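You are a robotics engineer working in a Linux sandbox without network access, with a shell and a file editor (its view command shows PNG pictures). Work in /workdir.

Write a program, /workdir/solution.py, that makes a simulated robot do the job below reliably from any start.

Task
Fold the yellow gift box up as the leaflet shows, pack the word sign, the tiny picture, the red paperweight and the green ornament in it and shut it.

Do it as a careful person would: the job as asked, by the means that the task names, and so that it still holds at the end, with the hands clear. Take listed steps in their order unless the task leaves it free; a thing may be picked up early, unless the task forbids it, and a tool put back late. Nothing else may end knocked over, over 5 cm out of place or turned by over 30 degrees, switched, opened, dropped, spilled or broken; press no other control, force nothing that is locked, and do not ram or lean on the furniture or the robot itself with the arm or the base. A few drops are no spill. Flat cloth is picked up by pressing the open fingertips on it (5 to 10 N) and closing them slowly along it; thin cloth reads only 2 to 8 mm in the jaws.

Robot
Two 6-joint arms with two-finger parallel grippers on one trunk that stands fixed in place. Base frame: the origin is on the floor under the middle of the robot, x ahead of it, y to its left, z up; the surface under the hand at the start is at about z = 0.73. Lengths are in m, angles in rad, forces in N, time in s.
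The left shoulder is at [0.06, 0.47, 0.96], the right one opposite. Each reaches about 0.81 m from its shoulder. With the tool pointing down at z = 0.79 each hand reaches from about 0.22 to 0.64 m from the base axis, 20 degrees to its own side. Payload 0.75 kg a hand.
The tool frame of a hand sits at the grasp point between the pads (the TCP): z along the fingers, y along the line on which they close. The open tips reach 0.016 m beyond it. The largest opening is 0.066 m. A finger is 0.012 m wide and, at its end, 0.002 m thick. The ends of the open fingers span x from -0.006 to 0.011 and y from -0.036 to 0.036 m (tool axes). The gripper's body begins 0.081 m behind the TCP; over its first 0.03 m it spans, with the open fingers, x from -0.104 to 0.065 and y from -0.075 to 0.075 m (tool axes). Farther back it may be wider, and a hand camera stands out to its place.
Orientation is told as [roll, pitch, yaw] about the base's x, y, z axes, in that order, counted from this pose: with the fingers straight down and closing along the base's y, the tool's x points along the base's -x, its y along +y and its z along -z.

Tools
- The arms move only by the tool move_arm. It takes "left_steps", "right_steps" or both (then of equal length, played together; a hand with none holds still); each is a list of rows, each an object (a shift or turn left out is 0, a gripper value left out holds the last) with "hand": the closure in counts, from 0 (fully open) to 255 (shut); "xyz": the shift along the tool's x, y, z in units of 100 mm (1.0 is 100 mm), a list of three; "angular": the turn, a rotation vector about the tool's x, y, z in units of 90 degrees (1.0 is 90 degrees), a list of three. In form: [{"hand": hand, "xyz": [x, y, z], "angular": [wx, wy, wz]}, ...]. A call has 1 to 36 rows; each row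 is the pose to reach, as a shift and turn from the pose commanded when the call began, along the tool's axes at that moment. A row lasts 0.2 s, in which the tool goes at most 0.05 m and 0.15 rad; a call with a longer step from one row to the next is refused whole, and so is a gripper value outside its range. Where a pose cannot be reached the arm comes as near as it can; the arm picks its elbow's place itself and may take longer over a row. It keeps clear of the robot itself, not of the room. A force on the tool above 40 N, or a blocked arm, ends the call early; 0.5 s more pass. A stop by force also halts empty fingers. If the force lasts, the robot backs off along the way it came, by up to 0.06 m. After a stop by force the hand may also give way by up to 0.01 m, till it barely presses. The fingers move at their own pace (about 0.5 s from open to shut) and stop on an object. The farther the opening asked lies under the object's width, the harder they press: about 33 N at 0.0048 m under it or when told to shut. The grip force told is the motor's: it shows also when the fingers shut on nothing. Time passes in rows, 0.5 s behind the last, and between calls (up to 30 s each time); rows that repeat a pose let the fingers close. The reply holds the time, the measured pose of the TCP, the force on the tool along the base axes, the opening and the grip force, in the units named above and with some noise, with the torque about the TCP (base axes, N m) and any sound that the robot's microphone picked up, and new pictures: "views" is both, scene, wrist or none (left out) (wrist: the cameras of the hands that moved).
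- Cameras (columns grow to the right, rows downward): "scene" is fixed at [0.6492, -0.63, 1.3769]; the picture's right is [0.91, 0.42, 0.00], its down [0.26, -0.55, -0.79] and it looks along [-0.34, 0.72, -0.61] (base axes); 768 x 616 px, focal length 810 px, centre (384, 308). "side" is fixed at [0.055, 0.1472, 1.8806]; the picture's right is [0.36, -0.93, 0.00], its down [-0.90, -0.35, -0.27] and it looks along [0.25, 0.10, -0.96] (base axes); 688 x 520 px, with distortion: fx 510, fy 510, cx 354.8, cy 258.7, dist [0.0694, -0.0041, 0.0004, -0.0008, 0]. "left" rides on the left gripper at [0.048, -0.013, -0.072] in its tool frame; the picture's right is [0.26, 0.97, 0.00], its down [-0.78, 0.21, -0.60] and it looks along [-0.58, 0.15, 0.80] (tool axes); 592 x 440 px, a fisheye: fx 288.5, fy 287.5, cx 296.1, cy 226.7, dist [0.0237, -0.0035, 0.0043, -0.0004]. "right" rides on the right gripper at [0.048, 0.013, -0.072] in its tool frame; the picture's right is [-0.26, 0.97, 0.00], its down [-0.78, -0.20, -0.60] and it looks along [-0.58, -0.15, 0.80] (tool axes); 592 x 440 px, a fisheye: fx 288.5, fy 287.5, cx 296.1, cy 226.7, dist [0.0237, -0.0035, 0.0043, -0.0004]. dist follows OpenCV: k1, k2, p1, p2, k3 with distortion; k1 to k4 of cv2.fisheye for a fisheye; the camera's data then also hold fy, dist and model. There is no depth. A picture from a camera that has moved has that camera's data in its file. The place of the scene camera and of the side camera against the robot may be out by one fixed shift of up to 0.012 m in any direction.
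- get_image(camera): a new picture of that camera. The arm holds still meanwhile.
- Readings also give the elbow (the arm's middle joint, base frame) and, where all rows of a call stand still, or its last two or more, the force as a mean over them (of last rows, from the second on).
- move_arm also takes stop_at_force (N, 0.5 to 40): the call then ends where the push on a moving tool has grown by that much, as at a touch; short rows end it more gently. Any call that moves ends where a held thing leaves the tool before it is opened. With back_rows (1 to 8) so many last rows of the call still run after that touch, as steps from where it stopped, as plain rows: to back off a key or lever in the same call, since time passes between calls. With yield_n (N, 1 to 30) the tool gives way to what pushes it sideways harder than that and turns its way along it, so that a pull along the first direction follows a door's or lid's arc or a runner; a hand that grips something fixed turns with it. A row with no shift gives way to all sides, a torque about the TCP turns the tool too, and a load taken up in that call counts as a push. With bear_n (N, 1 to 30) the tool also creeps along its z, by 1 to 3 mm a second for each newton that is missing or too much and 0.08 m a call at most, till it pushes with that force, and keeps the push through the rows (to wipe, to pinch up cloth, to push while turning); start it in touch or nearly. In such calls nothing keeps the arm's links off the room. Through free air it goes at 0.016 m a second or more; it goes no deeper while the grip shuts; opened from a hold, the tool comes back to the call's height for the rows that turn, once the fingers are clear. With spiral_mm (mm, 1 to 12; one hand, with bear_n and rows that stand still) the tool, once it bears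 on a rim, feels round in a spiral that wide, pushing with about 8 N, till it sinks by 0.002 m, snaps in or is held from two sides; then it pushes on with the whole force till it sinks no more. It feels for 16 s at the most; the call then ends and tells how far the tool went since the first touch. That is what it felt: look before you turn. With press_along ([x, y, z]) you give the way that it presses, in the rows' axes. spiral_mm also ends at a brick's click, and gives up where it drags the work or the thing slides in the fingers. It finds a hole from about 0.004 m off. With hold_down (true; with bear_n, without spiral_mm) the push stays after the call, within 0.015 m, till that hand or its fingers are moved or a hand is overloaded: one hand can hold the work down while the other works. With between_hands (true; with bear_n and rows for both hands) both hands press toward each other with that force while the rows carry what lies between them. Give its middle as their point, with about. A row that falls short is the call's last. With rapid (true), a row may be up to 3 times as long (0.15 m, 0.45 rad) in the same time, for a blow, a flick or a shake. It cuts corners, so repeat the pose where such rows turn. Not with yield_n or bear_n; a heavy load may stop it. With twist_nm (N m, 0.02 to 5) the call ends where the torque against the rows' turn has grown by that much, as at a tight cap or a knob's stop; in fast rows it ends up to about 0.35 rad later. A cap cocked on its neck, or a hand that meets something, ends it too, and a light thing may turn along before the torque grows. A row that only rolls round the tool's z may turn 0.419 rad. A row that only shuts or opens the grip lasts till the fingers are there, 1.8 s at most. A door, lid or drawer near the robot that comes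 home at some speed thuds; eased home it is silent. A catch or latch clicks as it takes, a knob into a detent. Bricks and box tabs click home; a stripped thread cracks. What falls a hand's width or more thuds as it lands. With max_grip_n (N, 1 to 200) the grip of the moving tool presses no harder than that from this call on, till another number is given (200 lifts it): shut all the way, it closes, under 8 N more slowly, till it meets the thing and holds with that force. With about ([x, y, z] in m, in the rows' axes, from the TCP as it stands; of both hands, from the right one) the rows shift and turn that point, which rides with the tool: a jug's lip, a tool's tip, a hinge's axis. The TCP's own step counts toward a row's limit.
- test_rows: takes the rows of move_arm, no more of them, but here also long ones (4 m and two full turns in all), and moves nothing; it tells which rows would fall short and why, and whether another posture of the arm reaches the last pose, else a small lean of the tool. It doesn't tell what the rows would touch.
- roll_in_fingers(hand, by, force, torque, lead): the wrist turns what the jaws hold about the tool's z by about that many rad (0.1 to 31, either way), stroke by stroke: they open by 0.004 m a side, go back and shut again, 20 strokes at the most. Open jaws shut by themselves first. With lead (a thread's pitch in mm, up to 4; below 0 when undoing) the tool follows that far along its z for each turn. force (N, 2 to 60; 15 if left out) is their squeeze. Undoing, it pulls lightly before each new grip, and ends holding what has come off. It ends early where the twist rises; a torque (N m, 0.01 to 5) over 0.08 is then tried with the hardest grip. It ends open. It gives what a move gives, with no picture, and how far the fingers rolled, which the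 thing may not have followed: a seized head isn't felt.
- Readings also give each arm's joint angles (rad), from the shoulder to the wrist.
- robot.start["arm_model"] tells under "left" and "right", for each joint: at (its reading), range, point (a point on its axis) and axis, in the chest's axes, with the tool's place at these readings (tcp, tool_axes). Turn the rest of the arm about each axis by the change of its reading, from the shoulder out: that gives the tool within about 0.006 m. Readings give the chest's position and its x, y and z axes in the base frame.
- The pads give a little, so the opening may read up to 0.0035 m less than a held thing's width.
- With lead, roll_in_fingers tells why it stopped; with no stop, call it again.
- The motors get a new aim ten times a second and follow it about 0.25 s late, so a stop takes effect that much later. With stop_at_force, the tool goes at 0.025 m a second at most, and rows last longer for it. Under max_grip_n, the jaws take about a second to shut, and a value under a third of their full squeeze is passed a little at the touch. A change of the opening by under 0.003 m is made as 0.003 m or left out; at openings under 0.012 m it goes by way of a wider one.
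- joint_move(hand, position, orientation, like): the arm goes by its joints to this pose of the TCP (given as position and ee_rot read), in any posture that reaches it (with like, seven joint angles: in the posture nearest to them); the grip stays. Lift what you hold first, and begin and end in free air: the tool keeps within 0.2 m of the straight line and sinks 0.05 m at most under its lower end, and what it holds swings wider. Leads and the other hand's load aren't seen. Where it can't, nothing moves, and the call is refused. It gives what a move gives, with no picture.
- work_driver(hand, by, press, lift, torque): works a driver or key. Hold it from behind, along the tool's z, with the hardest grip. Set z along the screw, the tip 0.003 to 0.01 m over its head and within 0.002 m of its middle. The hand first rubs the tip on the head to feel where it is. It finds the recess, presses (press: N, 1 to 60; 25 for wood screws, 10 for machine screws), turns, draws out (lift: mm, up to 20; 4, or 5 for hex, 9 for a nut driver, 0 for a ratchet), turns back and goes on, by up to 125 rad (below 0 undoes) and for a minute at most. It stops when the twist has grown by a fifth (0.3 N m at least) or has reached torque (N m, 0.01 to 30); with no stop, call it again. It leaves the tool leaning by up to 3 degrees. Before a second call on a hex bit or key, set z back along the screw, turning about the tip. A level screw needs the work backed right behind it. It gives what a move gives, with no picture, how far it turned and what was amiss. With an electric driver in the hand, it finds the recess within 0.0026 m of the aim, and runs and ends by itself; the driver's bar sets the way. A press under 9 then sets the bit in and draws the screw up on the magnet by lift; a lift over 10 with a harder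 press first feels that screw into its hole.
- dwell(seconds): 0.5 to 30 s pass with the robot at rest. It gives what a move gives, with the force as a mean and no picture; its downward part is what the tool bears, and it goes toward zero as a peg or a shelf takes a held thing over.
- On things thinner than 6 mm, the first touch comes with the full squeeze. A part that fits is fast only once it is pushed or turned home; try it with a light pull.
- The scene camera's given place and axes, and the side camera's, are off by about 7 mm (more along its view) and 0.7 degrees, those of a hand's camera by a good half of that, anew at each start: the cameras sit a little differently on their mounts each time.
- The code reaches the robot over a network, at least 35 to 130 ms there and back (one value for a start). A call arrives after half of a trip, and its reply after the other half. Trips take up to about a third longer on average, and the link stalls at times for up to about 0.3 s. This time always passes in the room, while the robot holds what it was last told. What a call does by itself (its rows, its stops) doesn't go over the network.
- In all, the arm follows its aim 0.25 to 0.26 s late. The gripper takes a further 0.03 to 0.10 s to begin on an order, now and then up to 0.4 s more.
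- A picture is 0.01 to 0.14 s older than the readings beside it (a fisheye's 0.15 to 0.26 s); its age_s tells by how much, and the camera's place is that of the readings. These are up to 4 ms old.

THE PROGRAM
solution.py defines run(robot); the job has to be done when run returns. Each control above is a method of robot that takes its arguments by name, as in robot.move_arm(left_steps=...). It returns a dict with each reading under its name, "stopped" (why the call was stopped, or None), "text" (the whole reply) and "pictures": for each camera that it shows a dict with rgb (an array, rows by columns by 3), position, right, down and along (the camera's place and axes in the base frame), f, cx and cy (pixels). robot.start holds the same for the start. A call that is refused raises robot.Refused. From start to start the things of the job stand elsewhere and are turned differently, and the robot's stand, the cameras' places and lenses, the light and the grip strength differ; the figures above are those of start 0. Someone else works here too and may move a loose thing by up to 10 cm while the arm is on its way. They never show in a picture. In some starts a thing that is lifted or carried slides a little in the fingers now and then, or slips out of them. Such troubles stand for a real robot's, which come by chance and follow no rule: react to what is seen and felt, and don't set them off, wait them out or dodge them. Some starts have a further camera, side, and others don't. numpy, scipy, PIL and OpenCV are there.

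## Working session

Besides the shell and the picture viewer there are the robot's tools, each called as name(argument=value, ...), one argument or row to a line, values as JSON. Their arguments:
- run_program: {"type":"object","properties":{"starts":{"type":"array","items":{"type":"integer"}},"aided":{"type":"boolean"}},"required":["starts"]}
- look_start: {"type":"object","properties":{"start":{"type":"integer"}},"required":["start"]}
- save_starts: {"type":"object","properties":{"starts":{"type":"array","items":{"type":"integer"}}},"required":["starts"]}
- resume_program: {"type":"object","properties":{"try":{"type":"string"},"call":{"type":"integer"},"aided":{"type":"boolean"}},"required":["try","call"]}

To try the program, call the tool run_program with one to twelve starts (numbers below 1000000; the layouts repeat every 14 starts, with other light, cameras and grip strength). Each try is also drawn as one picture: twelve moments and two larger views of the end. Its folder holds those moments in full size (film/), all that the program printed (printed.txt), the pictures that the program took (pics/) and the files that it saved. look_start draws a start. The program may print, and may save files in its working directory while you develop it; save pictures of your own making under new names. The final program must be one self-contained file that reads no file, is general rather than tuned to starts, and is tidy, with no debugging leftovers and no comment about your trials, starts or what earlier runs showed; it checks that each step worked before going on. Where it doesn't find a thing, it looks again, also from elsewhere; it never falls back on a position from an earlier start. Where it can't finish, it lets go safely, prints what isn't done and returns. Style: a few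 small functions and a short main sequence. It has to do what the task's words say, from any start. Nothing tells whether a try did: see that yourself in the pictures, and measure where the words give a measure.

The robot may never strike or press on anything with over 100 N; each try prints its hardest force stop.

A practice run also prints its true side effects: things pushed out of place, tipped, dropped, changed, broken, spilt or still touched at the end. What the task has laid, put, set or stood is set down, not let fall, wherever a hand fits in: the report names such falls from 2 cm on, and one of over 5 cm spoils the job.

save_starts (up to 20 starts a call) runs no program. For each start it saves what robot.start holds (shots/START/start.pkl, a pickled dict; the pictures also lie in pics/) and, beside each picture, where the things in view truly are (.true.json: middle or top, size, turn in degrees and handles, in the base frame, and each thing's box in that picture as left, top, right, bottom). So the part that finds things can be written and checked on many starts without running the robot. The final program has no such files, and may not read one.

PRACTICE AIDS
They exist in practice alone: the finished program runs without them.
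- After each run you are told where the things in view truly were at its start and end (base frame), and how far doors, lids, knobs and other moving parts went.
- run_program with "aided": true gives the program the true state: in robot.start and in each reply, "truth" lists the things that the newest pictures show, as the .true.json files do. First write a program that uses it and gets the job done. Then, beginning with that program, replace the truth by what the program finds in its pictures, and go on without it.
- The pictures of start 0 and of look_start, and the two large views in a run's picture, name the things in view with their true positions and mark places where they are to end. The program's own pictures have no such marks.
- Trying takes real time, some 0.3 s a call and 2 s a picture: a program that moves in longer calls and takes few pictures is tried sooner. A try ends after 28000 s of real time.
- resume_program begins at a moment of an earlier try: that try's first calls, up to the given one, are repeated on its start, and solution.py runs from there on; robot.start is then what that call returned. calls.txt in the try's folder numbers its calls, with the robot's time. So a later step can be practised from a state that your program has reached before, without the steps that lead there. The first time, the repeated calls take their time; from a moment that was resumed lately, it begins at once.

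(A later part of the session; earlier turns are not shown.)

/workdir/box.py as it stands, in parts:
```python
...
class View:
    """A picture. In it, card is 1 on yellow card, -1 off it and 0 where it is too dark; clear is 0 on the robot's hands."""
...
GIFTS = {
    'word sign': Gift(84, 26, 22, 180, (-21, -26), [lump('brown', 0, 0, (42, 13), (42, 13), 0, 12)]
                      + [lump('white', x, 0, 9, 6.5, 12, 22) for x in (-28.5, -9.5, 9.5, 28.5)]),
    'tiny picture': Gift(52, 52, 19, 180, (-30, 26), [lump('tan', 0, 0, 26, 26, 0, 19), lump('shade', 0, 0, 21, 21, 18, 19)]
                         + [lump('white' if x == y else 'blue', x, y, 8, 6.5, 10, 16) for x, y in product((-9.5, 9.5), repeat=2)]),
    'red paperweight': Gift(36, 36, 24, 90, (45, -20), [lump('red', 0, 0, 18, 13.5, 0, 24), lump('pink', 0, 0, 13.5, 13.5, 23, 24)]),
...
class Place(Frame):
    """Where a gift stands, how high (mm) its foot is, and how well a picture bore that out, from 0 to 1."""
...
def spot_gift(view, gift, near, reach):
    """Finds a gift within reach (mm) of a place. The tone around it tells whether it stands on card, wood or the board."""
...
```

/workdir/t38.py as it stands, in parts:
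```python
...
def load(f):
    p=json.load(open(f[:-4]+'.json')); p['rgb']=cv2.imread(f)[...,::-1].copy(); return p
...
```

```bash
cd /workdir && python3 - <<'E'
import cv2, numpy as np
ims=[]
for n in (818,821,823,825,827,829,831,834):
    im=cv2.imread(f'runs/096_start114/pics/{n}_right.png'); cv2.putText(im,str(n),(5,25),0,0.9,(0,255,255),2); ims.append(im)
cv2.imwrite('pics/m.png',np.vstack([np.hstack(ims[:3]),np.hstack(ims[3:6]),np.hstack(ims[6:]+[ims[0]*0])]))
E
cat runs/096_start114/pics/834_right.json; cat src/p4.py src/p6.py
```

```text
{"position": [0.4386, -0.2408, 1.0533], "right": [-0.7773, 0.6225, 0.0916], "down": [0.3959, 0.3708, 0.8401], "along": [0.4889, 0.6893, -0.5346], "f": 288.5, "cx": 296.1, "cy": 226.7, "fy": 287.5, "dist": [0.0237, -0.0035, 0.0043, -0.0004], "model": "fisheye", "age_s": 0.163}# ---------------------------------------------------------------- seeing the box

def sample(image, uv, outside=0.0):
    if image.ndim == 3:
        return np.stack([sample(layer, uv, outside) for layer in np.moveaxis(image, -1, 0)], -1)
    return map_coordinates(image, [uv[..., 1], uv[..., 0]], order=1, cval=outside)


def painted(shape, polygons):
    image = np.zeros(shape, np.uint8)
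    for polygon in polygons:
        cv2.fillPoly(image, [np.int32(np.clip(polygon, -3e3, 3e3) * 8 + 0.5)], 1, shift=3)
    return image


def convex(points):
    return cv2.convexHull(np.float32(points))[:, 0]


def square(size):
    return np.ones((size, size), np.uint8)


class View:
    """A picture. In it, card is 1 on yellow card, -1 off it and 0 where it is too dark; clear is 0 on the robot's hands."""

    def __init__(self, picture, arms, arm=None):
        self.picture, self.arm = picture, arm
        u, _, v = np.linalg.svd(np.array([picture['right'], picture['down'], picture['along']]).T)
        self.told = pose(picture['position'], u @ v)
        if arm:
            self.q, self.held = arm.q, inv(arm.reading) @ self.told
        smooth = gaussian_filter(np.float32(picture['rgb']), (0.7, 0.7, 0))
        self.mark_hands(arms)
        self.mark_card(smooth)
        self.mark_tones(smooth)

    def camera(self, errors=None):
        if not self.arm:
            return self.told
        offset, mount = (self.arm.offset, self.arm.mount) if errors is None else errors
        return self.arm.chain(self.q + offset)[0] @ twist(mount) @ self.held

    def project(self, points, camera=None):
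        x, y, z = np.moveaxis(apply(inv(self.camera() if camera is None else camera), points), -1, 0)
        picture, k = self.picture, self.picture.get('dist')
        if picture.get('model') == 'fisheye':
            r = np.hypot(x, y) + 1e-12
            angle = np.minimum(np.arctan2(r, z), 1.75)
            u, v = np.array([x, y]) * angle * np.polyval([*k[::-1], 1], angle ** 2) / r
        else:
            u, v = np.array([x, y]) / np.maximum(z, 1e-3)
            if k is not None:
                u, v = np.array([u, v]) * np.polyval([k[4], k[1], k[0], 1], np.minimum(u * u + v * v, 2))
        return np.stack([picture['cx'] + picture['f'] * u, picture['cy'] + picture.get('fy', picture['f']) * v], -1)

    def mark_hands(self, arms):
        ahead = inv(self.camera())
        parts = [part[apply(ahead, part)[:, 2] > 0.005] for arm in arms for part in arm.hull()[:2 if arm is self.arm else 4]]
        hidden = painted(self.picture['rgb'].shape[:2], [convex(self.project(part)) for part in parts if len(part)])
        self.clear = np.float32(1 - cv2.dilate(hidden, square(13)))

    def mark_card(self, smooth):
        red, green, blue = np.moveaxis(smooth + 8, -1, 0)
        self.yellow, warm = np.log(green / blue), np.log(red / green)
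        tint = self.yellow - warm
        bright = tint[green > 0.75 * np.percentile(green, 90)]
        wood = np.median(np.r_[0.1, bright[(bright > 0) & (bright < 0.27)]])
        card = np.median(np.r_[0.6, bright[bright > wood + 0.12]])
        self.card = np.float32(np.where((tint > wood + np.clip(0.45 * (card - wood), 0.07, 0.22)) & (warm > -0.1), 1, -1) * (green > 62))
        near = cv2.dilate(np.uint8(self.card > 0), square(11)) * self.clear
        light = np.log(smooth + 20)
        self.slopes = [np.stack(np.gradient(layer)[::-1], -1) * near[..., None]
                       for layer in (light[..., 1] / 0.025, (light[..., 1] - light[..., 2]) / 0.02)]

    def mark_tones(self, smooth):
        """Redness, blueness and brightness, with the table's wood as the standard."""
        red, green, blue = np.moveaxis(np.log(smooth + 12), -1, 0)
        tones = np.stack([red - green, blue - green, green], -1)
        wood = (self.card < 0) & (red > blue) & (np.abs(red - green - 0.1) < 0.2)
        wood &= green >= np.median(np.r_[0, green[wood]])
        self.tones = np.float32(tones - np.median(np.vstack([tones[wood], (0.14, -0.2, 5.3)]), 0) + (0.14, -0.2, 0))

    def outline(self):
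        """Points on the outline of the card, and their outward normals."""
        slope = np.stack(np.gradient(self.yellow)[::-1], -1)
        size = norm(slope, axis=-1)
        v, u = np.nonzero((size > 0.02) & (self.card != 0))
        p, n, peak = np.c_[u, v], -slope[v, u] / size[v, u, None], size[v, u]
        before, after = sample(size, p - n), sample(size, p + n)
        keep = (peak >= before) & (peak > after) & (sample(self.card, p - 3 * n) > 0.9)
        keep &= (sample(self.card, p + 3 * n) < -0.9) & (sample(self.card, p + 5 * n) < -0.9)
        p = p + n * (0.5 * (before - after) / np.minimum(before - 2 * peak + after, -1e-6))[:, None]
        return p[keep][::3], n[keep][::3]

    def cover(self, box):
        return painted(self.card.shape, [self.project(face) for face in box.faces()]).astype(float)

    def edges(self, box):
        """The edge points of the box that should show: their numbers, pixels and normals."""
        points, real = box.edges()
        uv = self.project(points)
        along = self.project(box.edges(1.0)[0]) - uv
        size = norm(along, axis=1)
        shown = box.in_sight(self.camera()[:3, 3], points) & (sample(self.clear, uv) > 0.5) & (points[:, 0] > SHELF[0] + 0.01)
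        index = np.nonzero(real & shown & (size > 0.15))[0]
        return index, uv[index], along[index, ::-1] * (1, -1) / size[index, None]

    def evidence(self, uv, normals, reach):
        """How much each pixel along the normals looks like an edge, from 0 to 1."""
        line = uv[:, None] + np.arange(-reach, reach + 1)[:, None] * normals[:, None]
        size = np.sqrt(sum((sample(slope, line) * normals[:, None]).sum(-1) ** 2 for slope in self.slopes))
        return (size / np.hypot(1, maximum_filter1d(size, 7))) ** 2

    def support(self, box):
        """How much the picture bears out each edge point that should show, from 0 to 1."""
        return self.evidence(*self.edges(box)[1:], 4)[:, 3:6].max(1)


def ground(cell):
    x, y = np.meshgrid(np.arange(-0.1, 0.95, cell), np.arange(-0.65, 0.75, cell))
    return np.stack([x, y, np.full_like(x, TABLE)], -1)


def search(box, views, yaws):
    """The place, anywhere on the table, where the box best covers the card in the views."""
    grid, best = ground(0.005), (-np.inf, box)
    seen = [np.float32(sample(view.card * view.clear, view.project(grid))) for view in views]
    for yaw in yaws:
        score, faces = 0, box.at(box.x, box.y, yaw).faces()
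        for view, card in zip(views, seen):
            eye = view.camera()[:3, 3]
            shadows = [eye + (face - eye) * (TABLE - eye[2]) / np.minimum(face[:, 2:] - eye[2], -0.03) for face in faces]
            shape = painted((131, 131), [(shadow[:, :2] - (box.x, box.y)) / 0.005 + 65 for shadow in shadows])
            score = score + cv2.filter2D(card, -1, np.float32(shape), borderType=cv2.BORDER_CONSTANT)
        if score.max() > best[0]:
            best = score.max(), box.at(*grid.reshape(-1, 3)[score.argmax(), :2], yaw)
    return best[1]


def pair_outlines(box, view, found, radius):
    """Matches points found on the card's outline with edge points of the box: their numbers, the pixels and the normals."""
    index, uv, normals = view.edges(box)
    cover = view.cover(box)
    ahead, behind = (sample(cover, uv + s * normals, 1) for s in (2, -2))
    outer = (np.minimum(ahead, behind) < 0.3) & (np.abs(ahead - behind) > 0.5)
    normals = (normals * np.sign(behind - ahead)[:, None])[outer]
    reach = 2.5 * radius + 8
    miss, k = cKDTree(np.c_[uv[outer], normals * reach]).query(np.c_[found[0], found[1] * reach])
    return index[outer][k[miss < reach]], found[0][miss < reach], normals[k[miss < reach]]


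def calibrate(box, views, arms, radii):
    """Fits the flat blank's place and the arms' errors to its outline in the views. Gives it and the share of points that fit."""
    sigma = np.r_[0.01, 0.01, 3, ([0.01, 0.02, 0.02, 0.04, 0.04, 0.04] + [0.004] * 3 + [0.007] * 3) * len(arms)]
    mean = np.r_[box.x, box.y, box.yaw, np.zeros(12 * len(arms))]
    x = np.r_[0, 0, 0, np.ravel([(arm.offset, arm.mount) for arm in arms])] / sigma
    outlines = [view.outline() for view in views]

    def unpack(x):
        values = mean + x * sigma
        return box.at(*values[:3]), dict(zip(arms, values[3:].reshape(-1, 2, 6)))

    def misses(x):
        blank, errors = unpack(x)
        points = blank.edges()[0]
        return np.concatenate([((view.project(points[index], view.camera(errors[view.arm])) - uv) * normals).sum(1)
                               for view, (index, uv, normals) in zip(views, pairs)])

    for radius in radii:
        pairs = [pair_outlines(unpack(x)[0], view, found, radius) for view, found in zip(views, outlines)]
        for _ in range(3):
            r = misses(x)
            J = np.array([misses(x + 1e-3 * step) - r for step in np.eye(len(x))]).T / 1e-3
            weight = 1 / (1 + (2 * r / radius) ** 2) / (1.5 * radius) ** 2
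            x = x - np.linalg.solve(J.T @ (J * weight[:, None]) + np.eye(len(x)), J.T @ (weight * r) + x)
        for arm, errors in unpack(x)[1].items():
            arm.offset, arm.mount = errors
    good = np.abs(misses(x)) < 1.5
    return unpack(x)[0], good.sum() / max(len(good), 100 * len(views))


def track(box, views, creases=(), spreads=(1, 0.5, 0.15)):
    """The place near the box's, and the angles of these creases, that put its edges best on those in the views."""
    sigma = np.r_[0.012, 0.012, 3, [12] * len(creases)]
    mean = np.r_[box.x, box.y, box.yaw, [box.angles[name] for name in creases]]
    x, random = np.zeros(len(sigma)), np.random.default_rng(0)

    def made(x):
        values = mean + x * sigma
        return box.at(*values[:3]).bent(dict(zip(creases, values[3:])))

    for spread in spreads:
        reach, nudged = int(8 + 50 * spread), np.array([made(x + 0.02 * step).edges()[0] for step in np.eye(len(x))])
        shown = [(view, *view.edges(made(x))) for view in views]
        J = np.hstack([((view.project(nudged[:, index]) - uv) * normals).sum(-1) / 0.02 for view, index, uv, normals in shown])
        evidence = np.vstack([view.evidence(uv, normals, reach) for view, _, uv, normals in shown])
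        centre, scatter = np.zeros(len(x)), np.eye(len(x)) * spread ** 2
        for blur in np.geomspace(max(5 * spread, 1), 0.7, 7):
            steps = random.multivariate_normal(centre, scatter, 600)
            table = np.pad(gaussian_filter1d(evidence, blur), ((0, 0), (1, 1)))
            score = table[np.arange(len(table)), np.clip(steps @ J + reach + 1.5, 0, 2 * reach + 2).astype(int)].sum(1)
            best = steps[np.argsort(2 / blur * ((x + steps) ** 2).sum(1) - score)[:40]]
            centre, scatter = best.mean(0), np.cov(best.T) * 1.3 + 1e-6 * np.eye(len(x))
        x = x + centre
    return made(x)


def agreement(box, views):
    """How well the box explains the views: its edges lie on edges, and it covers the card."""
    return sum((view.support(box) - 0.4).sum() + (view.cover(box) * view.card * view.clear).sum() / 120 for view in views)


def certainty(box, views):
    """The share of the box's edges that the views bear out."""
    support = np.concatenate([view.support(box) for view in views])
    return support.sum() / max(len(support), 200)


def doubtful(box, views, name):
    """Whether the views leave many of a panel's edges unsupported."""
    support = np.concatenate([view.support(box)[OWNER[view.edges(box)[0]] == NAMES.index(name)] for view in views])
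    return (0.55 - support).sum() > 1


def recognise(box, views, likely):
    """The box's place near where it was, and the angles of some creases, which have likely values, as the views show them."""
    box = track(box, views)
    for _ in range(3):
        before = box
        for name, values in likely.items():
            angles = np.r_[box.angles[name], -90 if 'ear' in name else -15:min(max(values) + 40, 125):5]
            box = box.bent({name: max(angles, key=lambda a: agreement(box.bent({name: a}), views) - np.abs(a - values).min() / 6)})
        box = track(box, views, list(likely), (0.5, 0.15))
        if gap(before.T, box.T)[0] < 0.003:
            break
    return box


class Table:
    """The table from above: its top, the board with the gifts, and points on that and on the leaflet, which leans away."""

    def __init__(self, views):
        self.grid, layers = ground(0.005), []
        for view in views:
            uv, rays = view.project(self.grid), apply(inv(view.camera()), self.grid)
            shown = (sample(view.clear, uv) > 0.5) & (rays[..., 2] > 0.42 * norm(rays, axis=-1))
            layers.append(np.ma.array(sample(view.tones, uv), mask=np.dstack([~shown] * 3)))
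        _, blue, light = np.moveaxis(np.ma.median(np.ma.stack(layers), 0).filled(-9), -1, 0)
        top = max(self.patches((blue < -0.12) & (light > -0.6)), key=np.count_nonzero, default=light > -9)
        inside = (self.depth(top) > 7) & (self.grid[..., 0] > SHELF[0] + 0.03)
        tall = self.patches(inside & (blue > -0.12) & (light > -0.35))
        board = min(self.patches(inside & (light < -0.4)), key=lambda patch: abs(patch.sum() - 1700), default=top & False)
        self.margin, self.free, self.board = self.depth(top), -self.depth(np.any([board, *tall], 0)), self.grid[board]
        self.low = [self.board + Z * 0.008, self.grid[self.depth(board) > 17] + Z * 0.033]
        rims = [self.grid[patch & (self.depth(patch) < 6)][::2] for patch in tall]
        self.tall = [rim + (Z + unit(rim.mean(0) * (1, 1, 0)) / 3) * z for rim in rims for z in np.arange(0, 0.33, 0.012)]

    @staticmethod
    def patches(mask):
        """The larger connected parts of a mask, filled out to convex ones."""
        count, labels = cv2.connectedComponents(cv2.morphologyEx(np.uint8(mask), cv2.MORPH_OPEN, square(3)))
        parts = [np.argwhere(labels == k)[:, ::-1] for k in range(1, count)]
        return [painted(mask.shape, [convex(part)]) > 0 for part in parts if len(part) > 150]

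    @staticmethod
    def depth(patch):
        """How far (mm) each cell lies inside a patch; below zero outside it."""
        return 5 * (distance_transform_edt(patch) - distance_transform_edt(~patch))

    def room_for(self, box):
        """The room (mm) that the box has there, from the table's edge, the things on it and the shelf."""
        corners = box.point(np.insert(PANELS['base'].outline, 2, 0, 1))
        rooms = [sample(layer, (points - self.grid[0, 0])[:, :2] / 0.005).min() for layer, points in ((self.margin, corners), (self.free, box.edges()[0]))]
        return min(*rooms, (box.standing()[:, 0].min(initial=1) - SHELF[0] + 0.015) * 1000)
< truncated lines 276-343 >
...table and takes a fingertip through the poses a hair (mm) above it. Gives the lift (mm) that this took."""
        self.descend(arm, poses[0], grip, slanting)
        self.bear(arm, [moved(poses[0], Z * h) for h in (3, 1, 0, -1, -2)], [-Z * f for f in (0, 0, 1, 2.5, 4)], finger)
        floor = arm.point(finger)[2]
        for lift in np.arange(-0.8, 5 + hair, max(0.4, hair / 3)):
            self.bear(arm, [moved(poses[0], Z * lift)], [0 * Z])
            if (arm.point(finger)[2] - floor) * 1000 > max(0.4, hair - 0.8):
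                break
        for T, force in zip(poses[1:], forces):
            self.bear(arm, [moved(T, Z * lift)], [force], finger)
            lift += np.clip(hair - (arm.point(finger)[2] - floor) * 1000 + (arm.force > 25), -0.7, 1) / 2
        return lift

    def press(self, hold, force, against=0):
        """Presses the base down with a fingertip, and holds against what the other hand will do."""
        self.hold = hold
        self.descend(hold.arm, hold.pose, 0)
        steps = (3, 0, 0), (1, 0, 0), (0, 0.2, 0), (0, 0.5, 0), (0, 0.8, 0), (0, 1, 0), (0, 1, 0.5), (0, 1, 1)
        self.bear(hold.arm, [moved(hold.pose, Z * h) for h, _, _ in steps], [against * u - Z * force * t for _, t, u in steps], hold.finger)

    def clamp(self, arm, T, opening=46):
        """Takes card by its faces."""
        self.descend(arm, T, opening, slanting=True)
        self.go(arm, T, step=3)
        self.go(arm, T, grip=0, rest=3, free=False)
        if not 0.7 < arm.opening < 14:
            raise Trouble('the %s hand missed the card' % arm.name)

    def pinch(self, hold):
        """Takes hold of a wall. As each pinch works the front wall's tabs up in their slots, they are pressed home first."""
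        finger = toe(hold.pose)
        _, y, height = self.box.local(apply(hold.pose, finger / 1000))
        if y < -60:
            self.press(hold._replace(pose=moved(hold.pose, self.box.way(Y + Z * (43 - height))), finger=finger), 12)
            self.rise(hold.arm, 30)
        self.hold = hold
        self.clamp(hold.arm, hold.pose)

    def weigh_down(self, force):
        self.bear(self.hold.arm, [self.hold.pose] * 3, [-Z * force * share / 3 for share in (1, 2, 3)])

    def work(self, arm, poses, forces, finger=TIP):
        """Moves a hand against the forces, while the other one weighs the box down and holds against them."""
        other = self.hold.arm
        orders = {arm: arm.orders(poses, forces, finger),
                  other: other.orders([self.hold.pose] * len(poses), [-force * (1, 1, 0) - Z * 14 for force in forces])}
        self.play({hand: Q + Q[-1:] for hand, Q in orders.items()})

    def withdraw(self, arm):
        """Opens the jaws off any card, draws the hand back along its fingers and parks it."""
        if arm.astray:
            self.regain(arm)
        T = arm.pose
        if T[2, 3] < TABLE + 0.2:
            self.go(arm, T, grip=max(arm.opening + 8, 30) if arm.opening > 0.7 else 0, rest=2, free=False)
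            ways = backed(T, 70), moved(T, Z * 70), moved(T, Z * 60 + unit(arm.shoulder - T[:3, 3]) * 25), T
            self.go(arm, max(ways, key=lambda away: arm.sweep([away], 30)[1] > 0))
        self.park(arm)

    def let_go(self):
        """Takes both hands off the box, the one that holds it last."""
        holder, self.hold = self.hold and self.hold.arm, None
        for arm in sorted(self.arms, key=lambda arm: arm is holder):
            self.withdraw(arm)

    def snap(self, arm):
        return View(self.call('get_image', camera=arm.name)['pictures'][arm.name], self.arms, arm)

    def look(self, arm, target, *way):
        self.fly(arm, vantage(arm, target, *way), OPEN, rest=2)
        return self.snap(arm)

    def overview(self):
        """Views from the fixed cameras."""
        cameras = [name for name in self.robot.start['pictures'] if name not in HANDS]
        return [View(self.call('get_image', camera=name)['pictures'][name], self.arms) for name in cameras]

    def survey(self):
        """Finds the flat blank and what stands around it, and learns the arms' errors from views of it."""
        for _ in range(3):
            self.let_go()
            self.box, views = search(self.box, self.overview(), range(-180, 180, 4)), []
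            for arm in self.arms:
                arm.offset, arm.mount = np.zeros((2, 6))
                for way in SURVEY:
                    views.append(self.look(arm, self.box.point(-Y * 30 * arm.side), *way))
                    if len(views) == 1:
                        self.box = search(self.box, views, self.box.yaw + np.arange(-12, 13, 3))
                    radii = (40, 30, 20, 12, 6, 3, 2) if way is SURVEY[0] else (20, 10, 5, 2)
                    self.box, share = calibrate(self.box, views, self.arms[:self.arms.index(arm) + 1], radii)
                self.park(arm)
            if share > 0.85:
                self.table = Table(views)
                self.around = self.table.tall + self.table.low
                return
        raise Trouble('the flat box is not to be seen')

    def observe(self, *outcomes):
        """Looks where the box is now and how far the creases of the likely outcomes are folded, from more sides if that is in doubt."""
        guesses = [self.box.bent(angles) for angles in outcomes] + [self.box]
        likely = {name: [guess.angles[name] for guess in guesses] for angles in outcomes for name in angles}
        spot = np.mean([PANELS[name].outline.mean(0) for name in likely or ['base']], 0) / 2
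        free = [arm for arm in self.arms if not self.hold or arm is not self.hold.arm]
        box, views = self.box, []
        for arm, way in zip(free * 5, LOOKS):
            try:
                views.append(self.look(arm, box.point((*spot, 20)), *way))
            except Trouble:
                continue
            if len(free) > 1:
                self.park(arm)
            if len(views) < 2:
                continue
            found = [recognise(guess, views, likely) for guess in guesses]
            if max(certainty(box, views) for box in found) < 0.75:
                found += [recognise(search(guess, views, guess.yaw + np.arange(-60, 61, 4)), views, likely) for guess in guesses]
            box = max(found, key=lambda box: agreement(box, views))
            if certainty(box, views) > 0.62 and not any(doubtful(box, views, name) for name in likely):
                break
        if len(views) < 2 or certainty(box, views) < 0.5:
            raise Trouble('the box is not to be made out')
        self.box = box


# ---------------------------------------------------------------- planning

Plan = namedtuple('Plan', 'worth arm choice hold')
NO_PLAN = Plan(0, None, None, None)
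# Points about which the flat blank can be turned, and points of its edge that can be pushed, with the way into it.
PIVOTS = [(x, y) for x in (-105, -50, 0, 50, 105) for y in (-90, -45, 0, 45, 90, 150, 210)] + [(-60, -135), (0, -135), (60, -135)]
PUSHES = [(x * s, y, way * (s, 1, 1)) for s in (1, -1)
          for x, y, way in ((112.5, 190, -X), (112.5, 160, -X), (82, -138, -X), (50, 273, -Y), (48, -157.4, Y))]


def presses(job, box, arm, spots):
    """The ways for an arm to press the base down at one of the spots."""
    things, outward = cloud(box.standing(), *job.around), -box.local(arm.shoulder) * (1, 1, 0)
    for (rank, spot), tilt, swing, spin in product(enumerate(spots), (10, 25, 40), (0, -35, 35, -70, 70), (0, -45, 45, 90)):
        R = lean(turn(Z, swing) @ outward, tilt) @ turn(Z, spin)
        T = box.tool((*spot, CARD), R, toe(R))
        hulls, room = arm.sweep([T, moved(T, Z * 75)], 0)
        if room > 3:
            cost = rank + tilt / 15 + abs(swing) / 70 + abs(spin) / 90
            yield Hold(min(room, 25, 2 * distance(things, hulls)) - cost, arm, T, toe(R), hulls[0])


def astride(box, name, spot, into, flip, cant=0):
    """The tool's pose with the fingertips on both faces of a panel at a spot, entered along a direction in the panel."""
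    M = folded(box.angles)[name]
    return box.tool(apply(M, (*spot, CARD / 2)), M[:3, :3] @ aim(into, np.cross(into, Z) * flip) @ turn(Y, cant), TIP)


def pinches(job, box, arm, spots, angles, moves=(np.eye(4),)):
    """The ways for an arm to pinch a wall at one of the spots, (wall, x, y), and of the angles, and to make these moves with it."""
    things = cloud(box.standing(('left side', 'right side', 'front', 'top', 'inner', 'left front ear', 'right front ear')), *job.around)
    for (rank, (name, *spot)), angle, flip, cant in product(enumerate(spots), angles, (1, -1), (0, -20, 20, -35, 35, -50, 50)):
        T = astride(box.bent({name: angle}), name, spot, -PANELS[name].way, flip, cant)
        T = moved(T, box.way(Y * 3.5 * (name == 'front')))
        hulls, room = arm.sweep([moved(T, Z * 90), backed(T, 60)] + [move @ T for move in moves], 30)
        if room > 3:
            yield Hold(min(room, 25, 2 * distance(things, hulls)) - rank - abs(cant) / 15 - (angle - angles[0]) / 3, arm, T, TIP, hulls[2])


def plan(job, options, holds, spared=()):
    """Picks an arm, one of the options (cost, choice, poses, opening) for it and a hold for the other arm, with most room."""
    things, best = cloud(*job.around, *spared), NO_PLAN
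    for arm in job.arms:
        ways = []
        for cost, choice, poses, opening in options:
            hulls, room = arm.sweep(poses, opening)
            if room - cost > best.worth:
                ways.append((min(room, 25, 2 * distance(things, hulls)) - cost, choice, hulls))
        other = job.other(arm)
        grips = sorted(holds(other) if ways else [], key=lambda hold: -hold.worth)
        for worth, choice, hulls in sorted(ways, key=lambda way: -way[0])[:12]:
            swept = cloud(*hulls)
            for hold in grips:
                bonus = (worth + hold.worth) / 10
                if min(worth, hold.worth) + bonus <= best.worth:
                    break
                room = min(worth, hold.worth, distance(swept, hold.hull) - 12)
                if room > 0 and room + bonus > best.worth:
                    best = Plan(room + bonus, arm, choice, hold)
    return best


def route_to(job, goal):
    """Places for the box on its way to a goal, clear of the things on the table."""
    box, routes = job.box, []
    start, change = np.array([box.x, box.y, box.yaw]), np.array([goal.x - box.x, goal.y - box.y, goal.yaw - box.yaw])
    for x, y in product((0, -0.03, 0.03), (0, 0.03, -0.03, 0.06)):
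        route = [box.at(*start + change * t + np.array([x, y, 0]) * sin(180 * t)) for t in np.linspace(0, 1, 7)]
        routes.append((min(15, *map(job.table.room_for, route[1:])) - 50 * np.hypot(x, y), route))
    return max(routes, key=lambda option: option[0])[1]


def carry(job, goal):
    """Slides the box towards a goal by a wall, as far as one grip reaches."""
    box, route = job.box, route_to(job, goal)
    walls = [([(name, 104 * side_of(name), y) for y in (0, 20, -20) for name in SIDES if box.angles[name] > 60], (88, 96))]
    if box.angles['front'] > 75:
        walls.insert(0, ([('front', x, -92) for x in (0, 30, -30)], [90]))
    for last, wall in sorted(product(range(len(route), 1, -1), walls), key=lambda option: 2.5 * walls.index(option[1]) - option[0]):
        moves = [place.T @ inv(box.T) for place in route[:last]]
        holds = [hold for arm in job.arms for hold in pinches(job, box, arm, *wall, moves)]
        if holds:
            break
    else:
        raise Trouble('the box cannot be moved')
    hold = max(holds, key=lambda hold: hold.worth)
    job.pinch(hold)
    job.go(hold.arm, *[moved(move @ hold.pose, Z * 2) for move in moves], moves[-1] @ hold.pose, step=10, free=False)
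    job.box = route[last - 1]


def swivelled(box, pivot, degrees):
    place = Frame(box.x, box.y, box.yaw + degrees)
    return box.at(*(box.point((*pivot, 0)) - place.way((*pivot, 0)) / 1000)[:2], place.yaw)


def plan_swivel(job, goal):
    """The way to turn the flat blank about one fingertip, pushing an edge with another, that ends nearest a goal."""
    box = job.box
    pivots = [(x, y) for x, y in PIVOTS if abs(x) < 86 or y > 115 or box.angles[SIDES[x < 0]] < 5]
    routes = [(pivot, [swivelled(box, pivot, a) for a in np.linspace(0, angle, 13)]) for pivot, angle in product(pivots, np.r_[-50:-5:6, 8:51:6])]
    routes.sort(key=lambda option: norm(np.divide(gap(option[1][-1].T, goal.T), (0.1, 1))) + option[1][-1].under_shelf())
    for pivot, route in routes:
        if min(map(job.table.room_for, route[::3])) < min(8, job.table.room_for(box) - 3):
            continue
        options = []
        for (x, y, inward), (swing, tilt), spin in product(PUSHES, ((0, 30), (0, 20), (90, 30), (-90, 30)), (0, 90, -90, 180)):
            if np.cross((x - pivot[0], y - pivot[1], 0), inward)[2] * np.sign(route[-1].yaw - box.yaw) > 150:
                R = lean(turn(Z, swing) @ -inward, tilt) @ turn(Z, spin)
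                tips = [(box, (x, y, 0) - inward * 12)] + [(place, (x, y, 0) - inward * 2) for place in route]
                poses = [place.tool(tip, R, toe(R)) for place, tip in tips]
                options.append(((30 - tilt) / 2 + abs(swing) / 15, (route, poses, inward, toe(R)), poses[::4] + poses[-1:], 0))
        found = plan(job, options, lambda arm: presses(job, box, arm, [pivot]))
        if found.worth > 8:
            return found
    raise Trouble('the flat box cannot be turned')


def swivel(job, goal, moves):
    """Turns the flat blank towards a goal. The pushing fingertip never leads its hand, so that it cannot dig into the table."""
    _, arm, (route, poses, inward, finger), hold = plan_swivel(job, goal)
    job.press(hold, 8)
    job.skim(arm, poses, [place.way(inward * 2) for place in route], 0, finger, 1.1 - 0.3 * moves)
    job.go(arm, moved(arm.pose, route[-1].way(Z * 3 - inward * 8)), step=4, free=False)
    job.rise(arm)
    job.box = route[-1]


def settle(job, planner, station, enough=np.inf):
    """Gives a step's plan. Unless the hands have enough room as it is, the box is first brought to a station, or near it."""
    shifts = product((0, -15, 15, -30, 30), (0, 15, -15, 30, -30), (0, 7, -7, 14, -14))
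    goals = [(norm((x, y, 2.5 * yaw)), job.box.at(*np.add(station, (x / 1000, y / 1000, yaw)))) for x, y, yaw in shifts]
    goals.sort(key=lambda option: option[0] + 3 * max(0, 15 - job.table.room_for(option[1])))
    goal = next((goal for least in (8, 0) for _, goal in goals[:60] if planner(goal).worth > least), None)
    for moves in range(5 if goal else 0):
        found, near = planner(job.box), norm(np.divide(gap(job.box.T, goal.T), (0.012, 0.06))) < 1 + moves / 2
        if found.worth > (0 if near else enough):
            return found
        if max(job.box.angles[name] for name in SIDES) > 60:
            carry(job, goal)
        else:
            swivel(job, goal, moves)
        job.let_go()
        job.observe()
    raise Trouble('there is no place where both hands reach the box')
```

View /workdir/pics/m.png

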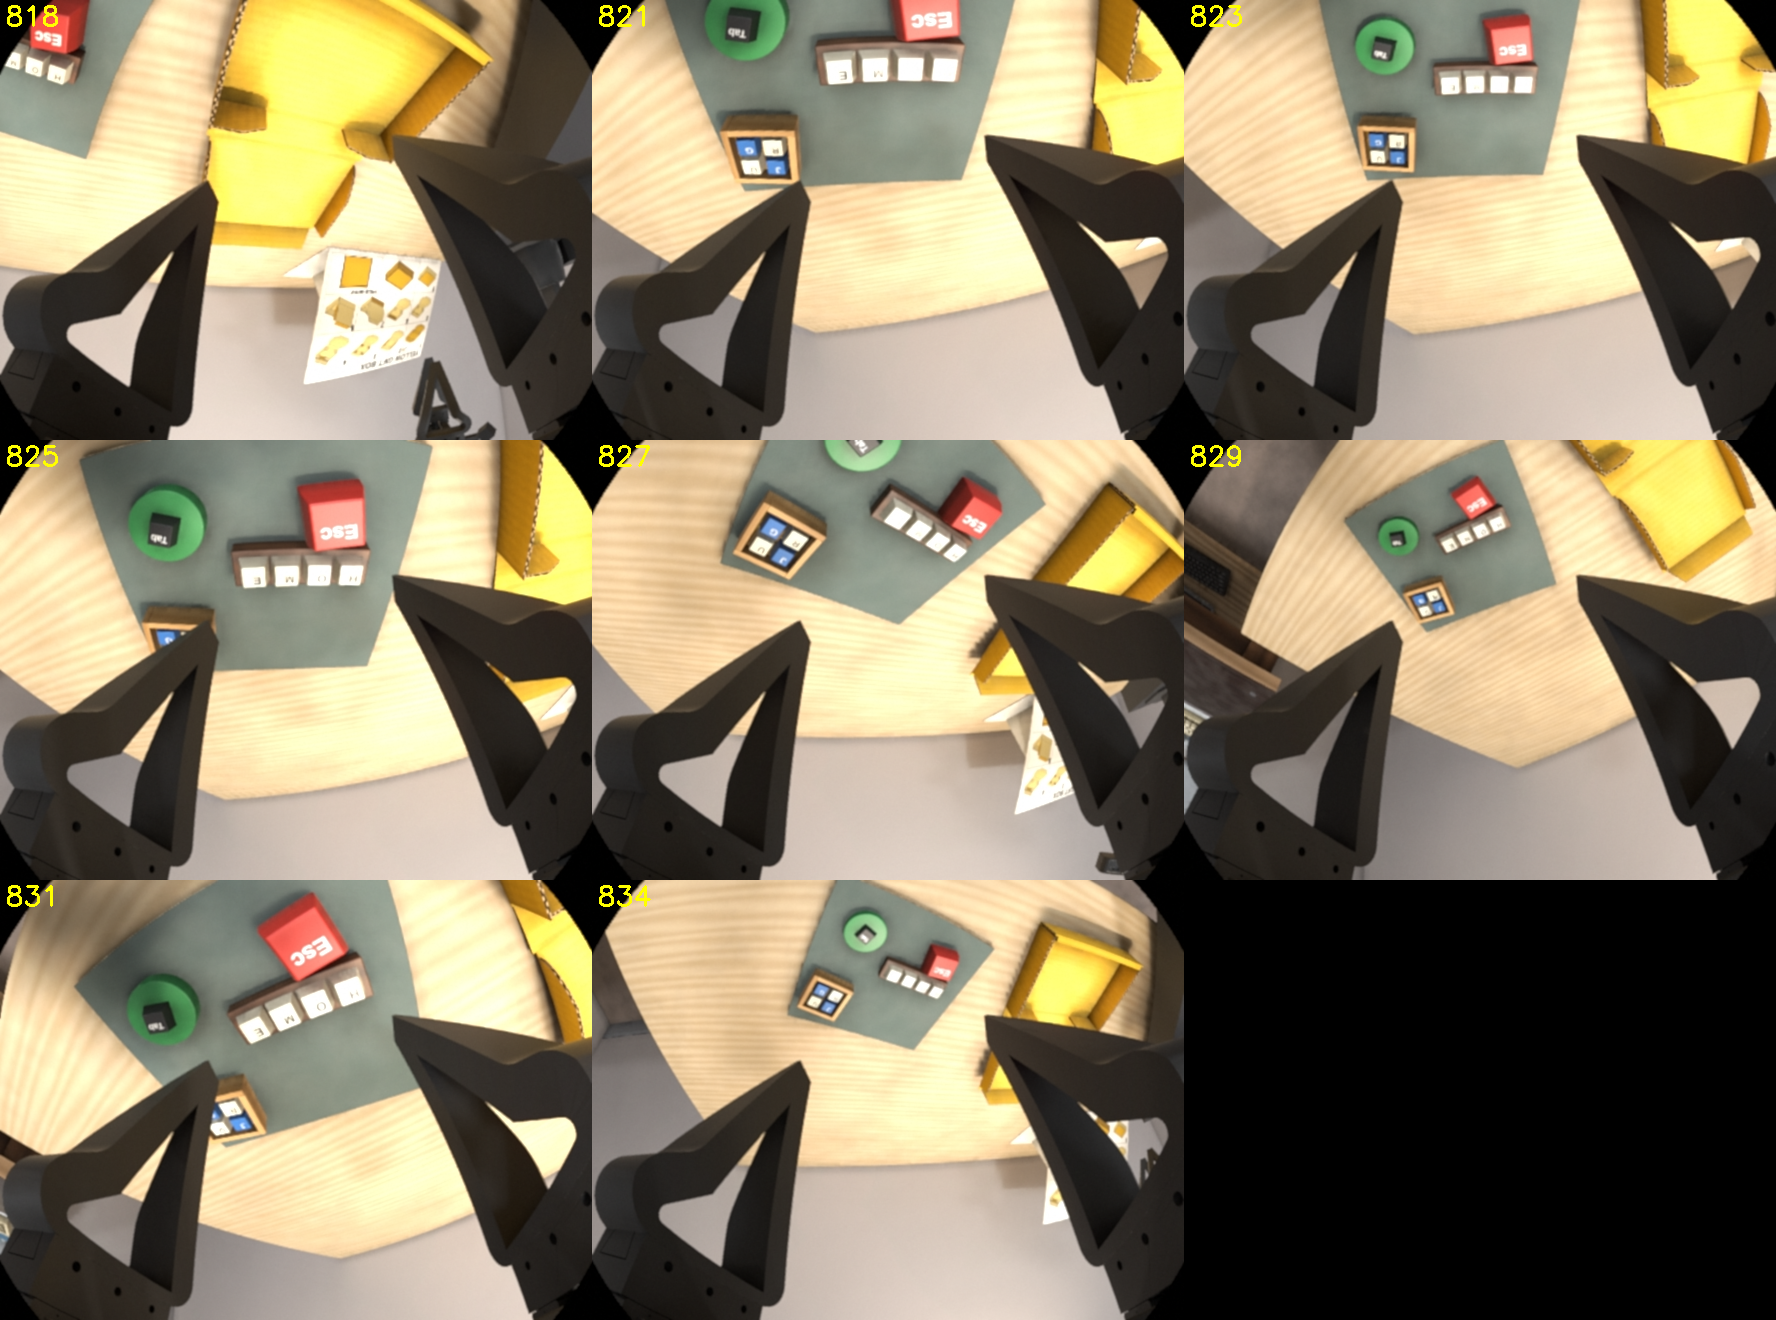

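```bash
cd /workdir && cat > t41.py <<'E'
import sys, json, cv2, numpy as np, importlib
import box as B
def view(run,n,cam='right'):
    p=json.load(open(f'runs/{run}/pics/{n:03d}_{cam}.json')); p['rgb']=cv2.imread(f'runs/{run}/pics/{n:03d}_{cam}.png')[...,::-1]
    return B.View(p,[])
if __name__=='__main__':
    true={'word sign':(0.51,-0.057),'tiny picture':(0.607,-0.11),'red paperweight':(0.472,-0.057),'green ornament':(0.516,-0.141)}
    for n in (821,823,825,827,829,831,834):
        v=view('096_start114',n)
        out=[]
        for name,xy in true.items():
            p=B.spot_gift(v,B.GIFTS[name],B.Place(*xy),60)
            out.append('%s (%.0f,%.0f) y%.0f f%.0f s%.2f'%(name[:4],(p.x-xy[0])*1e3,(p.y-xy[1])*1e3,p.yaw,p.floor,p.score))
        print(n,' | '.join(out))
E
python3 t41.py; ls t3*.py t40.py | head -20; grep -l spot_gift t*.py; sed -n 1,60p t40.py
```

```text
821 word (-4,10) y116 f9 s0.26 | tiny (-2,6) y106 f9 s0.47 | red  (-2,14) y34 f9 s0.31 | gree (-7,8) y1 f9 s0.61
823 word (-2,11) y114 f9 s0.27 | tiny (0,7) y106 f9 s0.50 | red  (-3,12) y35 f9 s0.57 | gree (-5,8) y6 f9 s0.61
825 word (-3,10) y114 f9 s0.29 | tiny (0,6) y106 f9 s0.15 | red  (-4,11) y36 f9 s0.62 | gree (-6,7) y2 f9 s0.64
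827 word (0,4) y114 f9 s0.23 | tiny (0,2) y106 f9 s0.50 | red  (0,6) y37 f9 s0.60 | gree (-3,3) y6 f9 s0.28
829 word (-2,13) y116 f9 s0.28 | tiny (-2,10) y106 f9 s0.51 | red  (-2,14) y34 f9 s0.52 | gree (-5,13) y11 f9 s0.58
831 word (-4,11) y116 f9 s0.28 | tiny (-3,7) y102 f9 s0.25 | red  (-4,12) y36 f9 s0.47 | gree (-7,10) y2 f9 s0.60
834 word (3,5) y116 f9 s0.25 | tiny (5,3) y106 f9 s0.48 | red  (4,7) y36 f9 s0.63 | gree (1,4) y5 f9 s0.40
t30.py
t31.py
t32.py
t33.py
t34.py
t35.py
t36.py
t37.py
t38.py
t39.py
t40.py
t14.py
t15.py
t23.py
t24.py
t35.py
t41.py
t9.py
from dev2 import *
from multiprocessing import Pool
def f(a):
    lay,p,ang=a; g=Dry(lay); g.box=Box(p[0]/1000,p[1]/1000,p[2],ang); o=[str(a)]; keep=dict(B.__dict__); t=time.time()
    def sw(job,goal,moves):
        r=plan_swivel(job,goal); job.box=e=r.choice[0][-1]; o.append('w%.0f%s piv %s -> %.0f %.0f %.0f (goal %.0f %.0f %.0f)'%(r.worth,r.arm.name[0],Box(*[getattr(r.choice[0][0],k) for k in('x','y','yaw')],{}).local(apply(r.hold.pose,r.hold.finger/1000))[:2].round(),e.x*1000,e.y*1000,e.yaw,goal.x*1000,goal.y*1000,goal.yaw))
    B.swivel=sw; g.let_go=g.observe=lambda:None
    try: o.append('done %.0f'%settle(g,lambda box:plan_prise(g,box,'left side' if ang else 'right side'),STATIONS['sides'],17).worth)
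    except Trouble as e: o.append(str(e))
    B.__dict__.update(keep); return '\n   '.join(o)+' t%.0f'%(time.time()-t)
if __name__=='__main__':
    R={'right side':16}
    for r in Pool(2).map(f,[(13,(339,242,-76),R),(13,(376,214,-85),R),(13,(345,219,-74),R),(13,(362,204,-74),R)],1): print(r)
```

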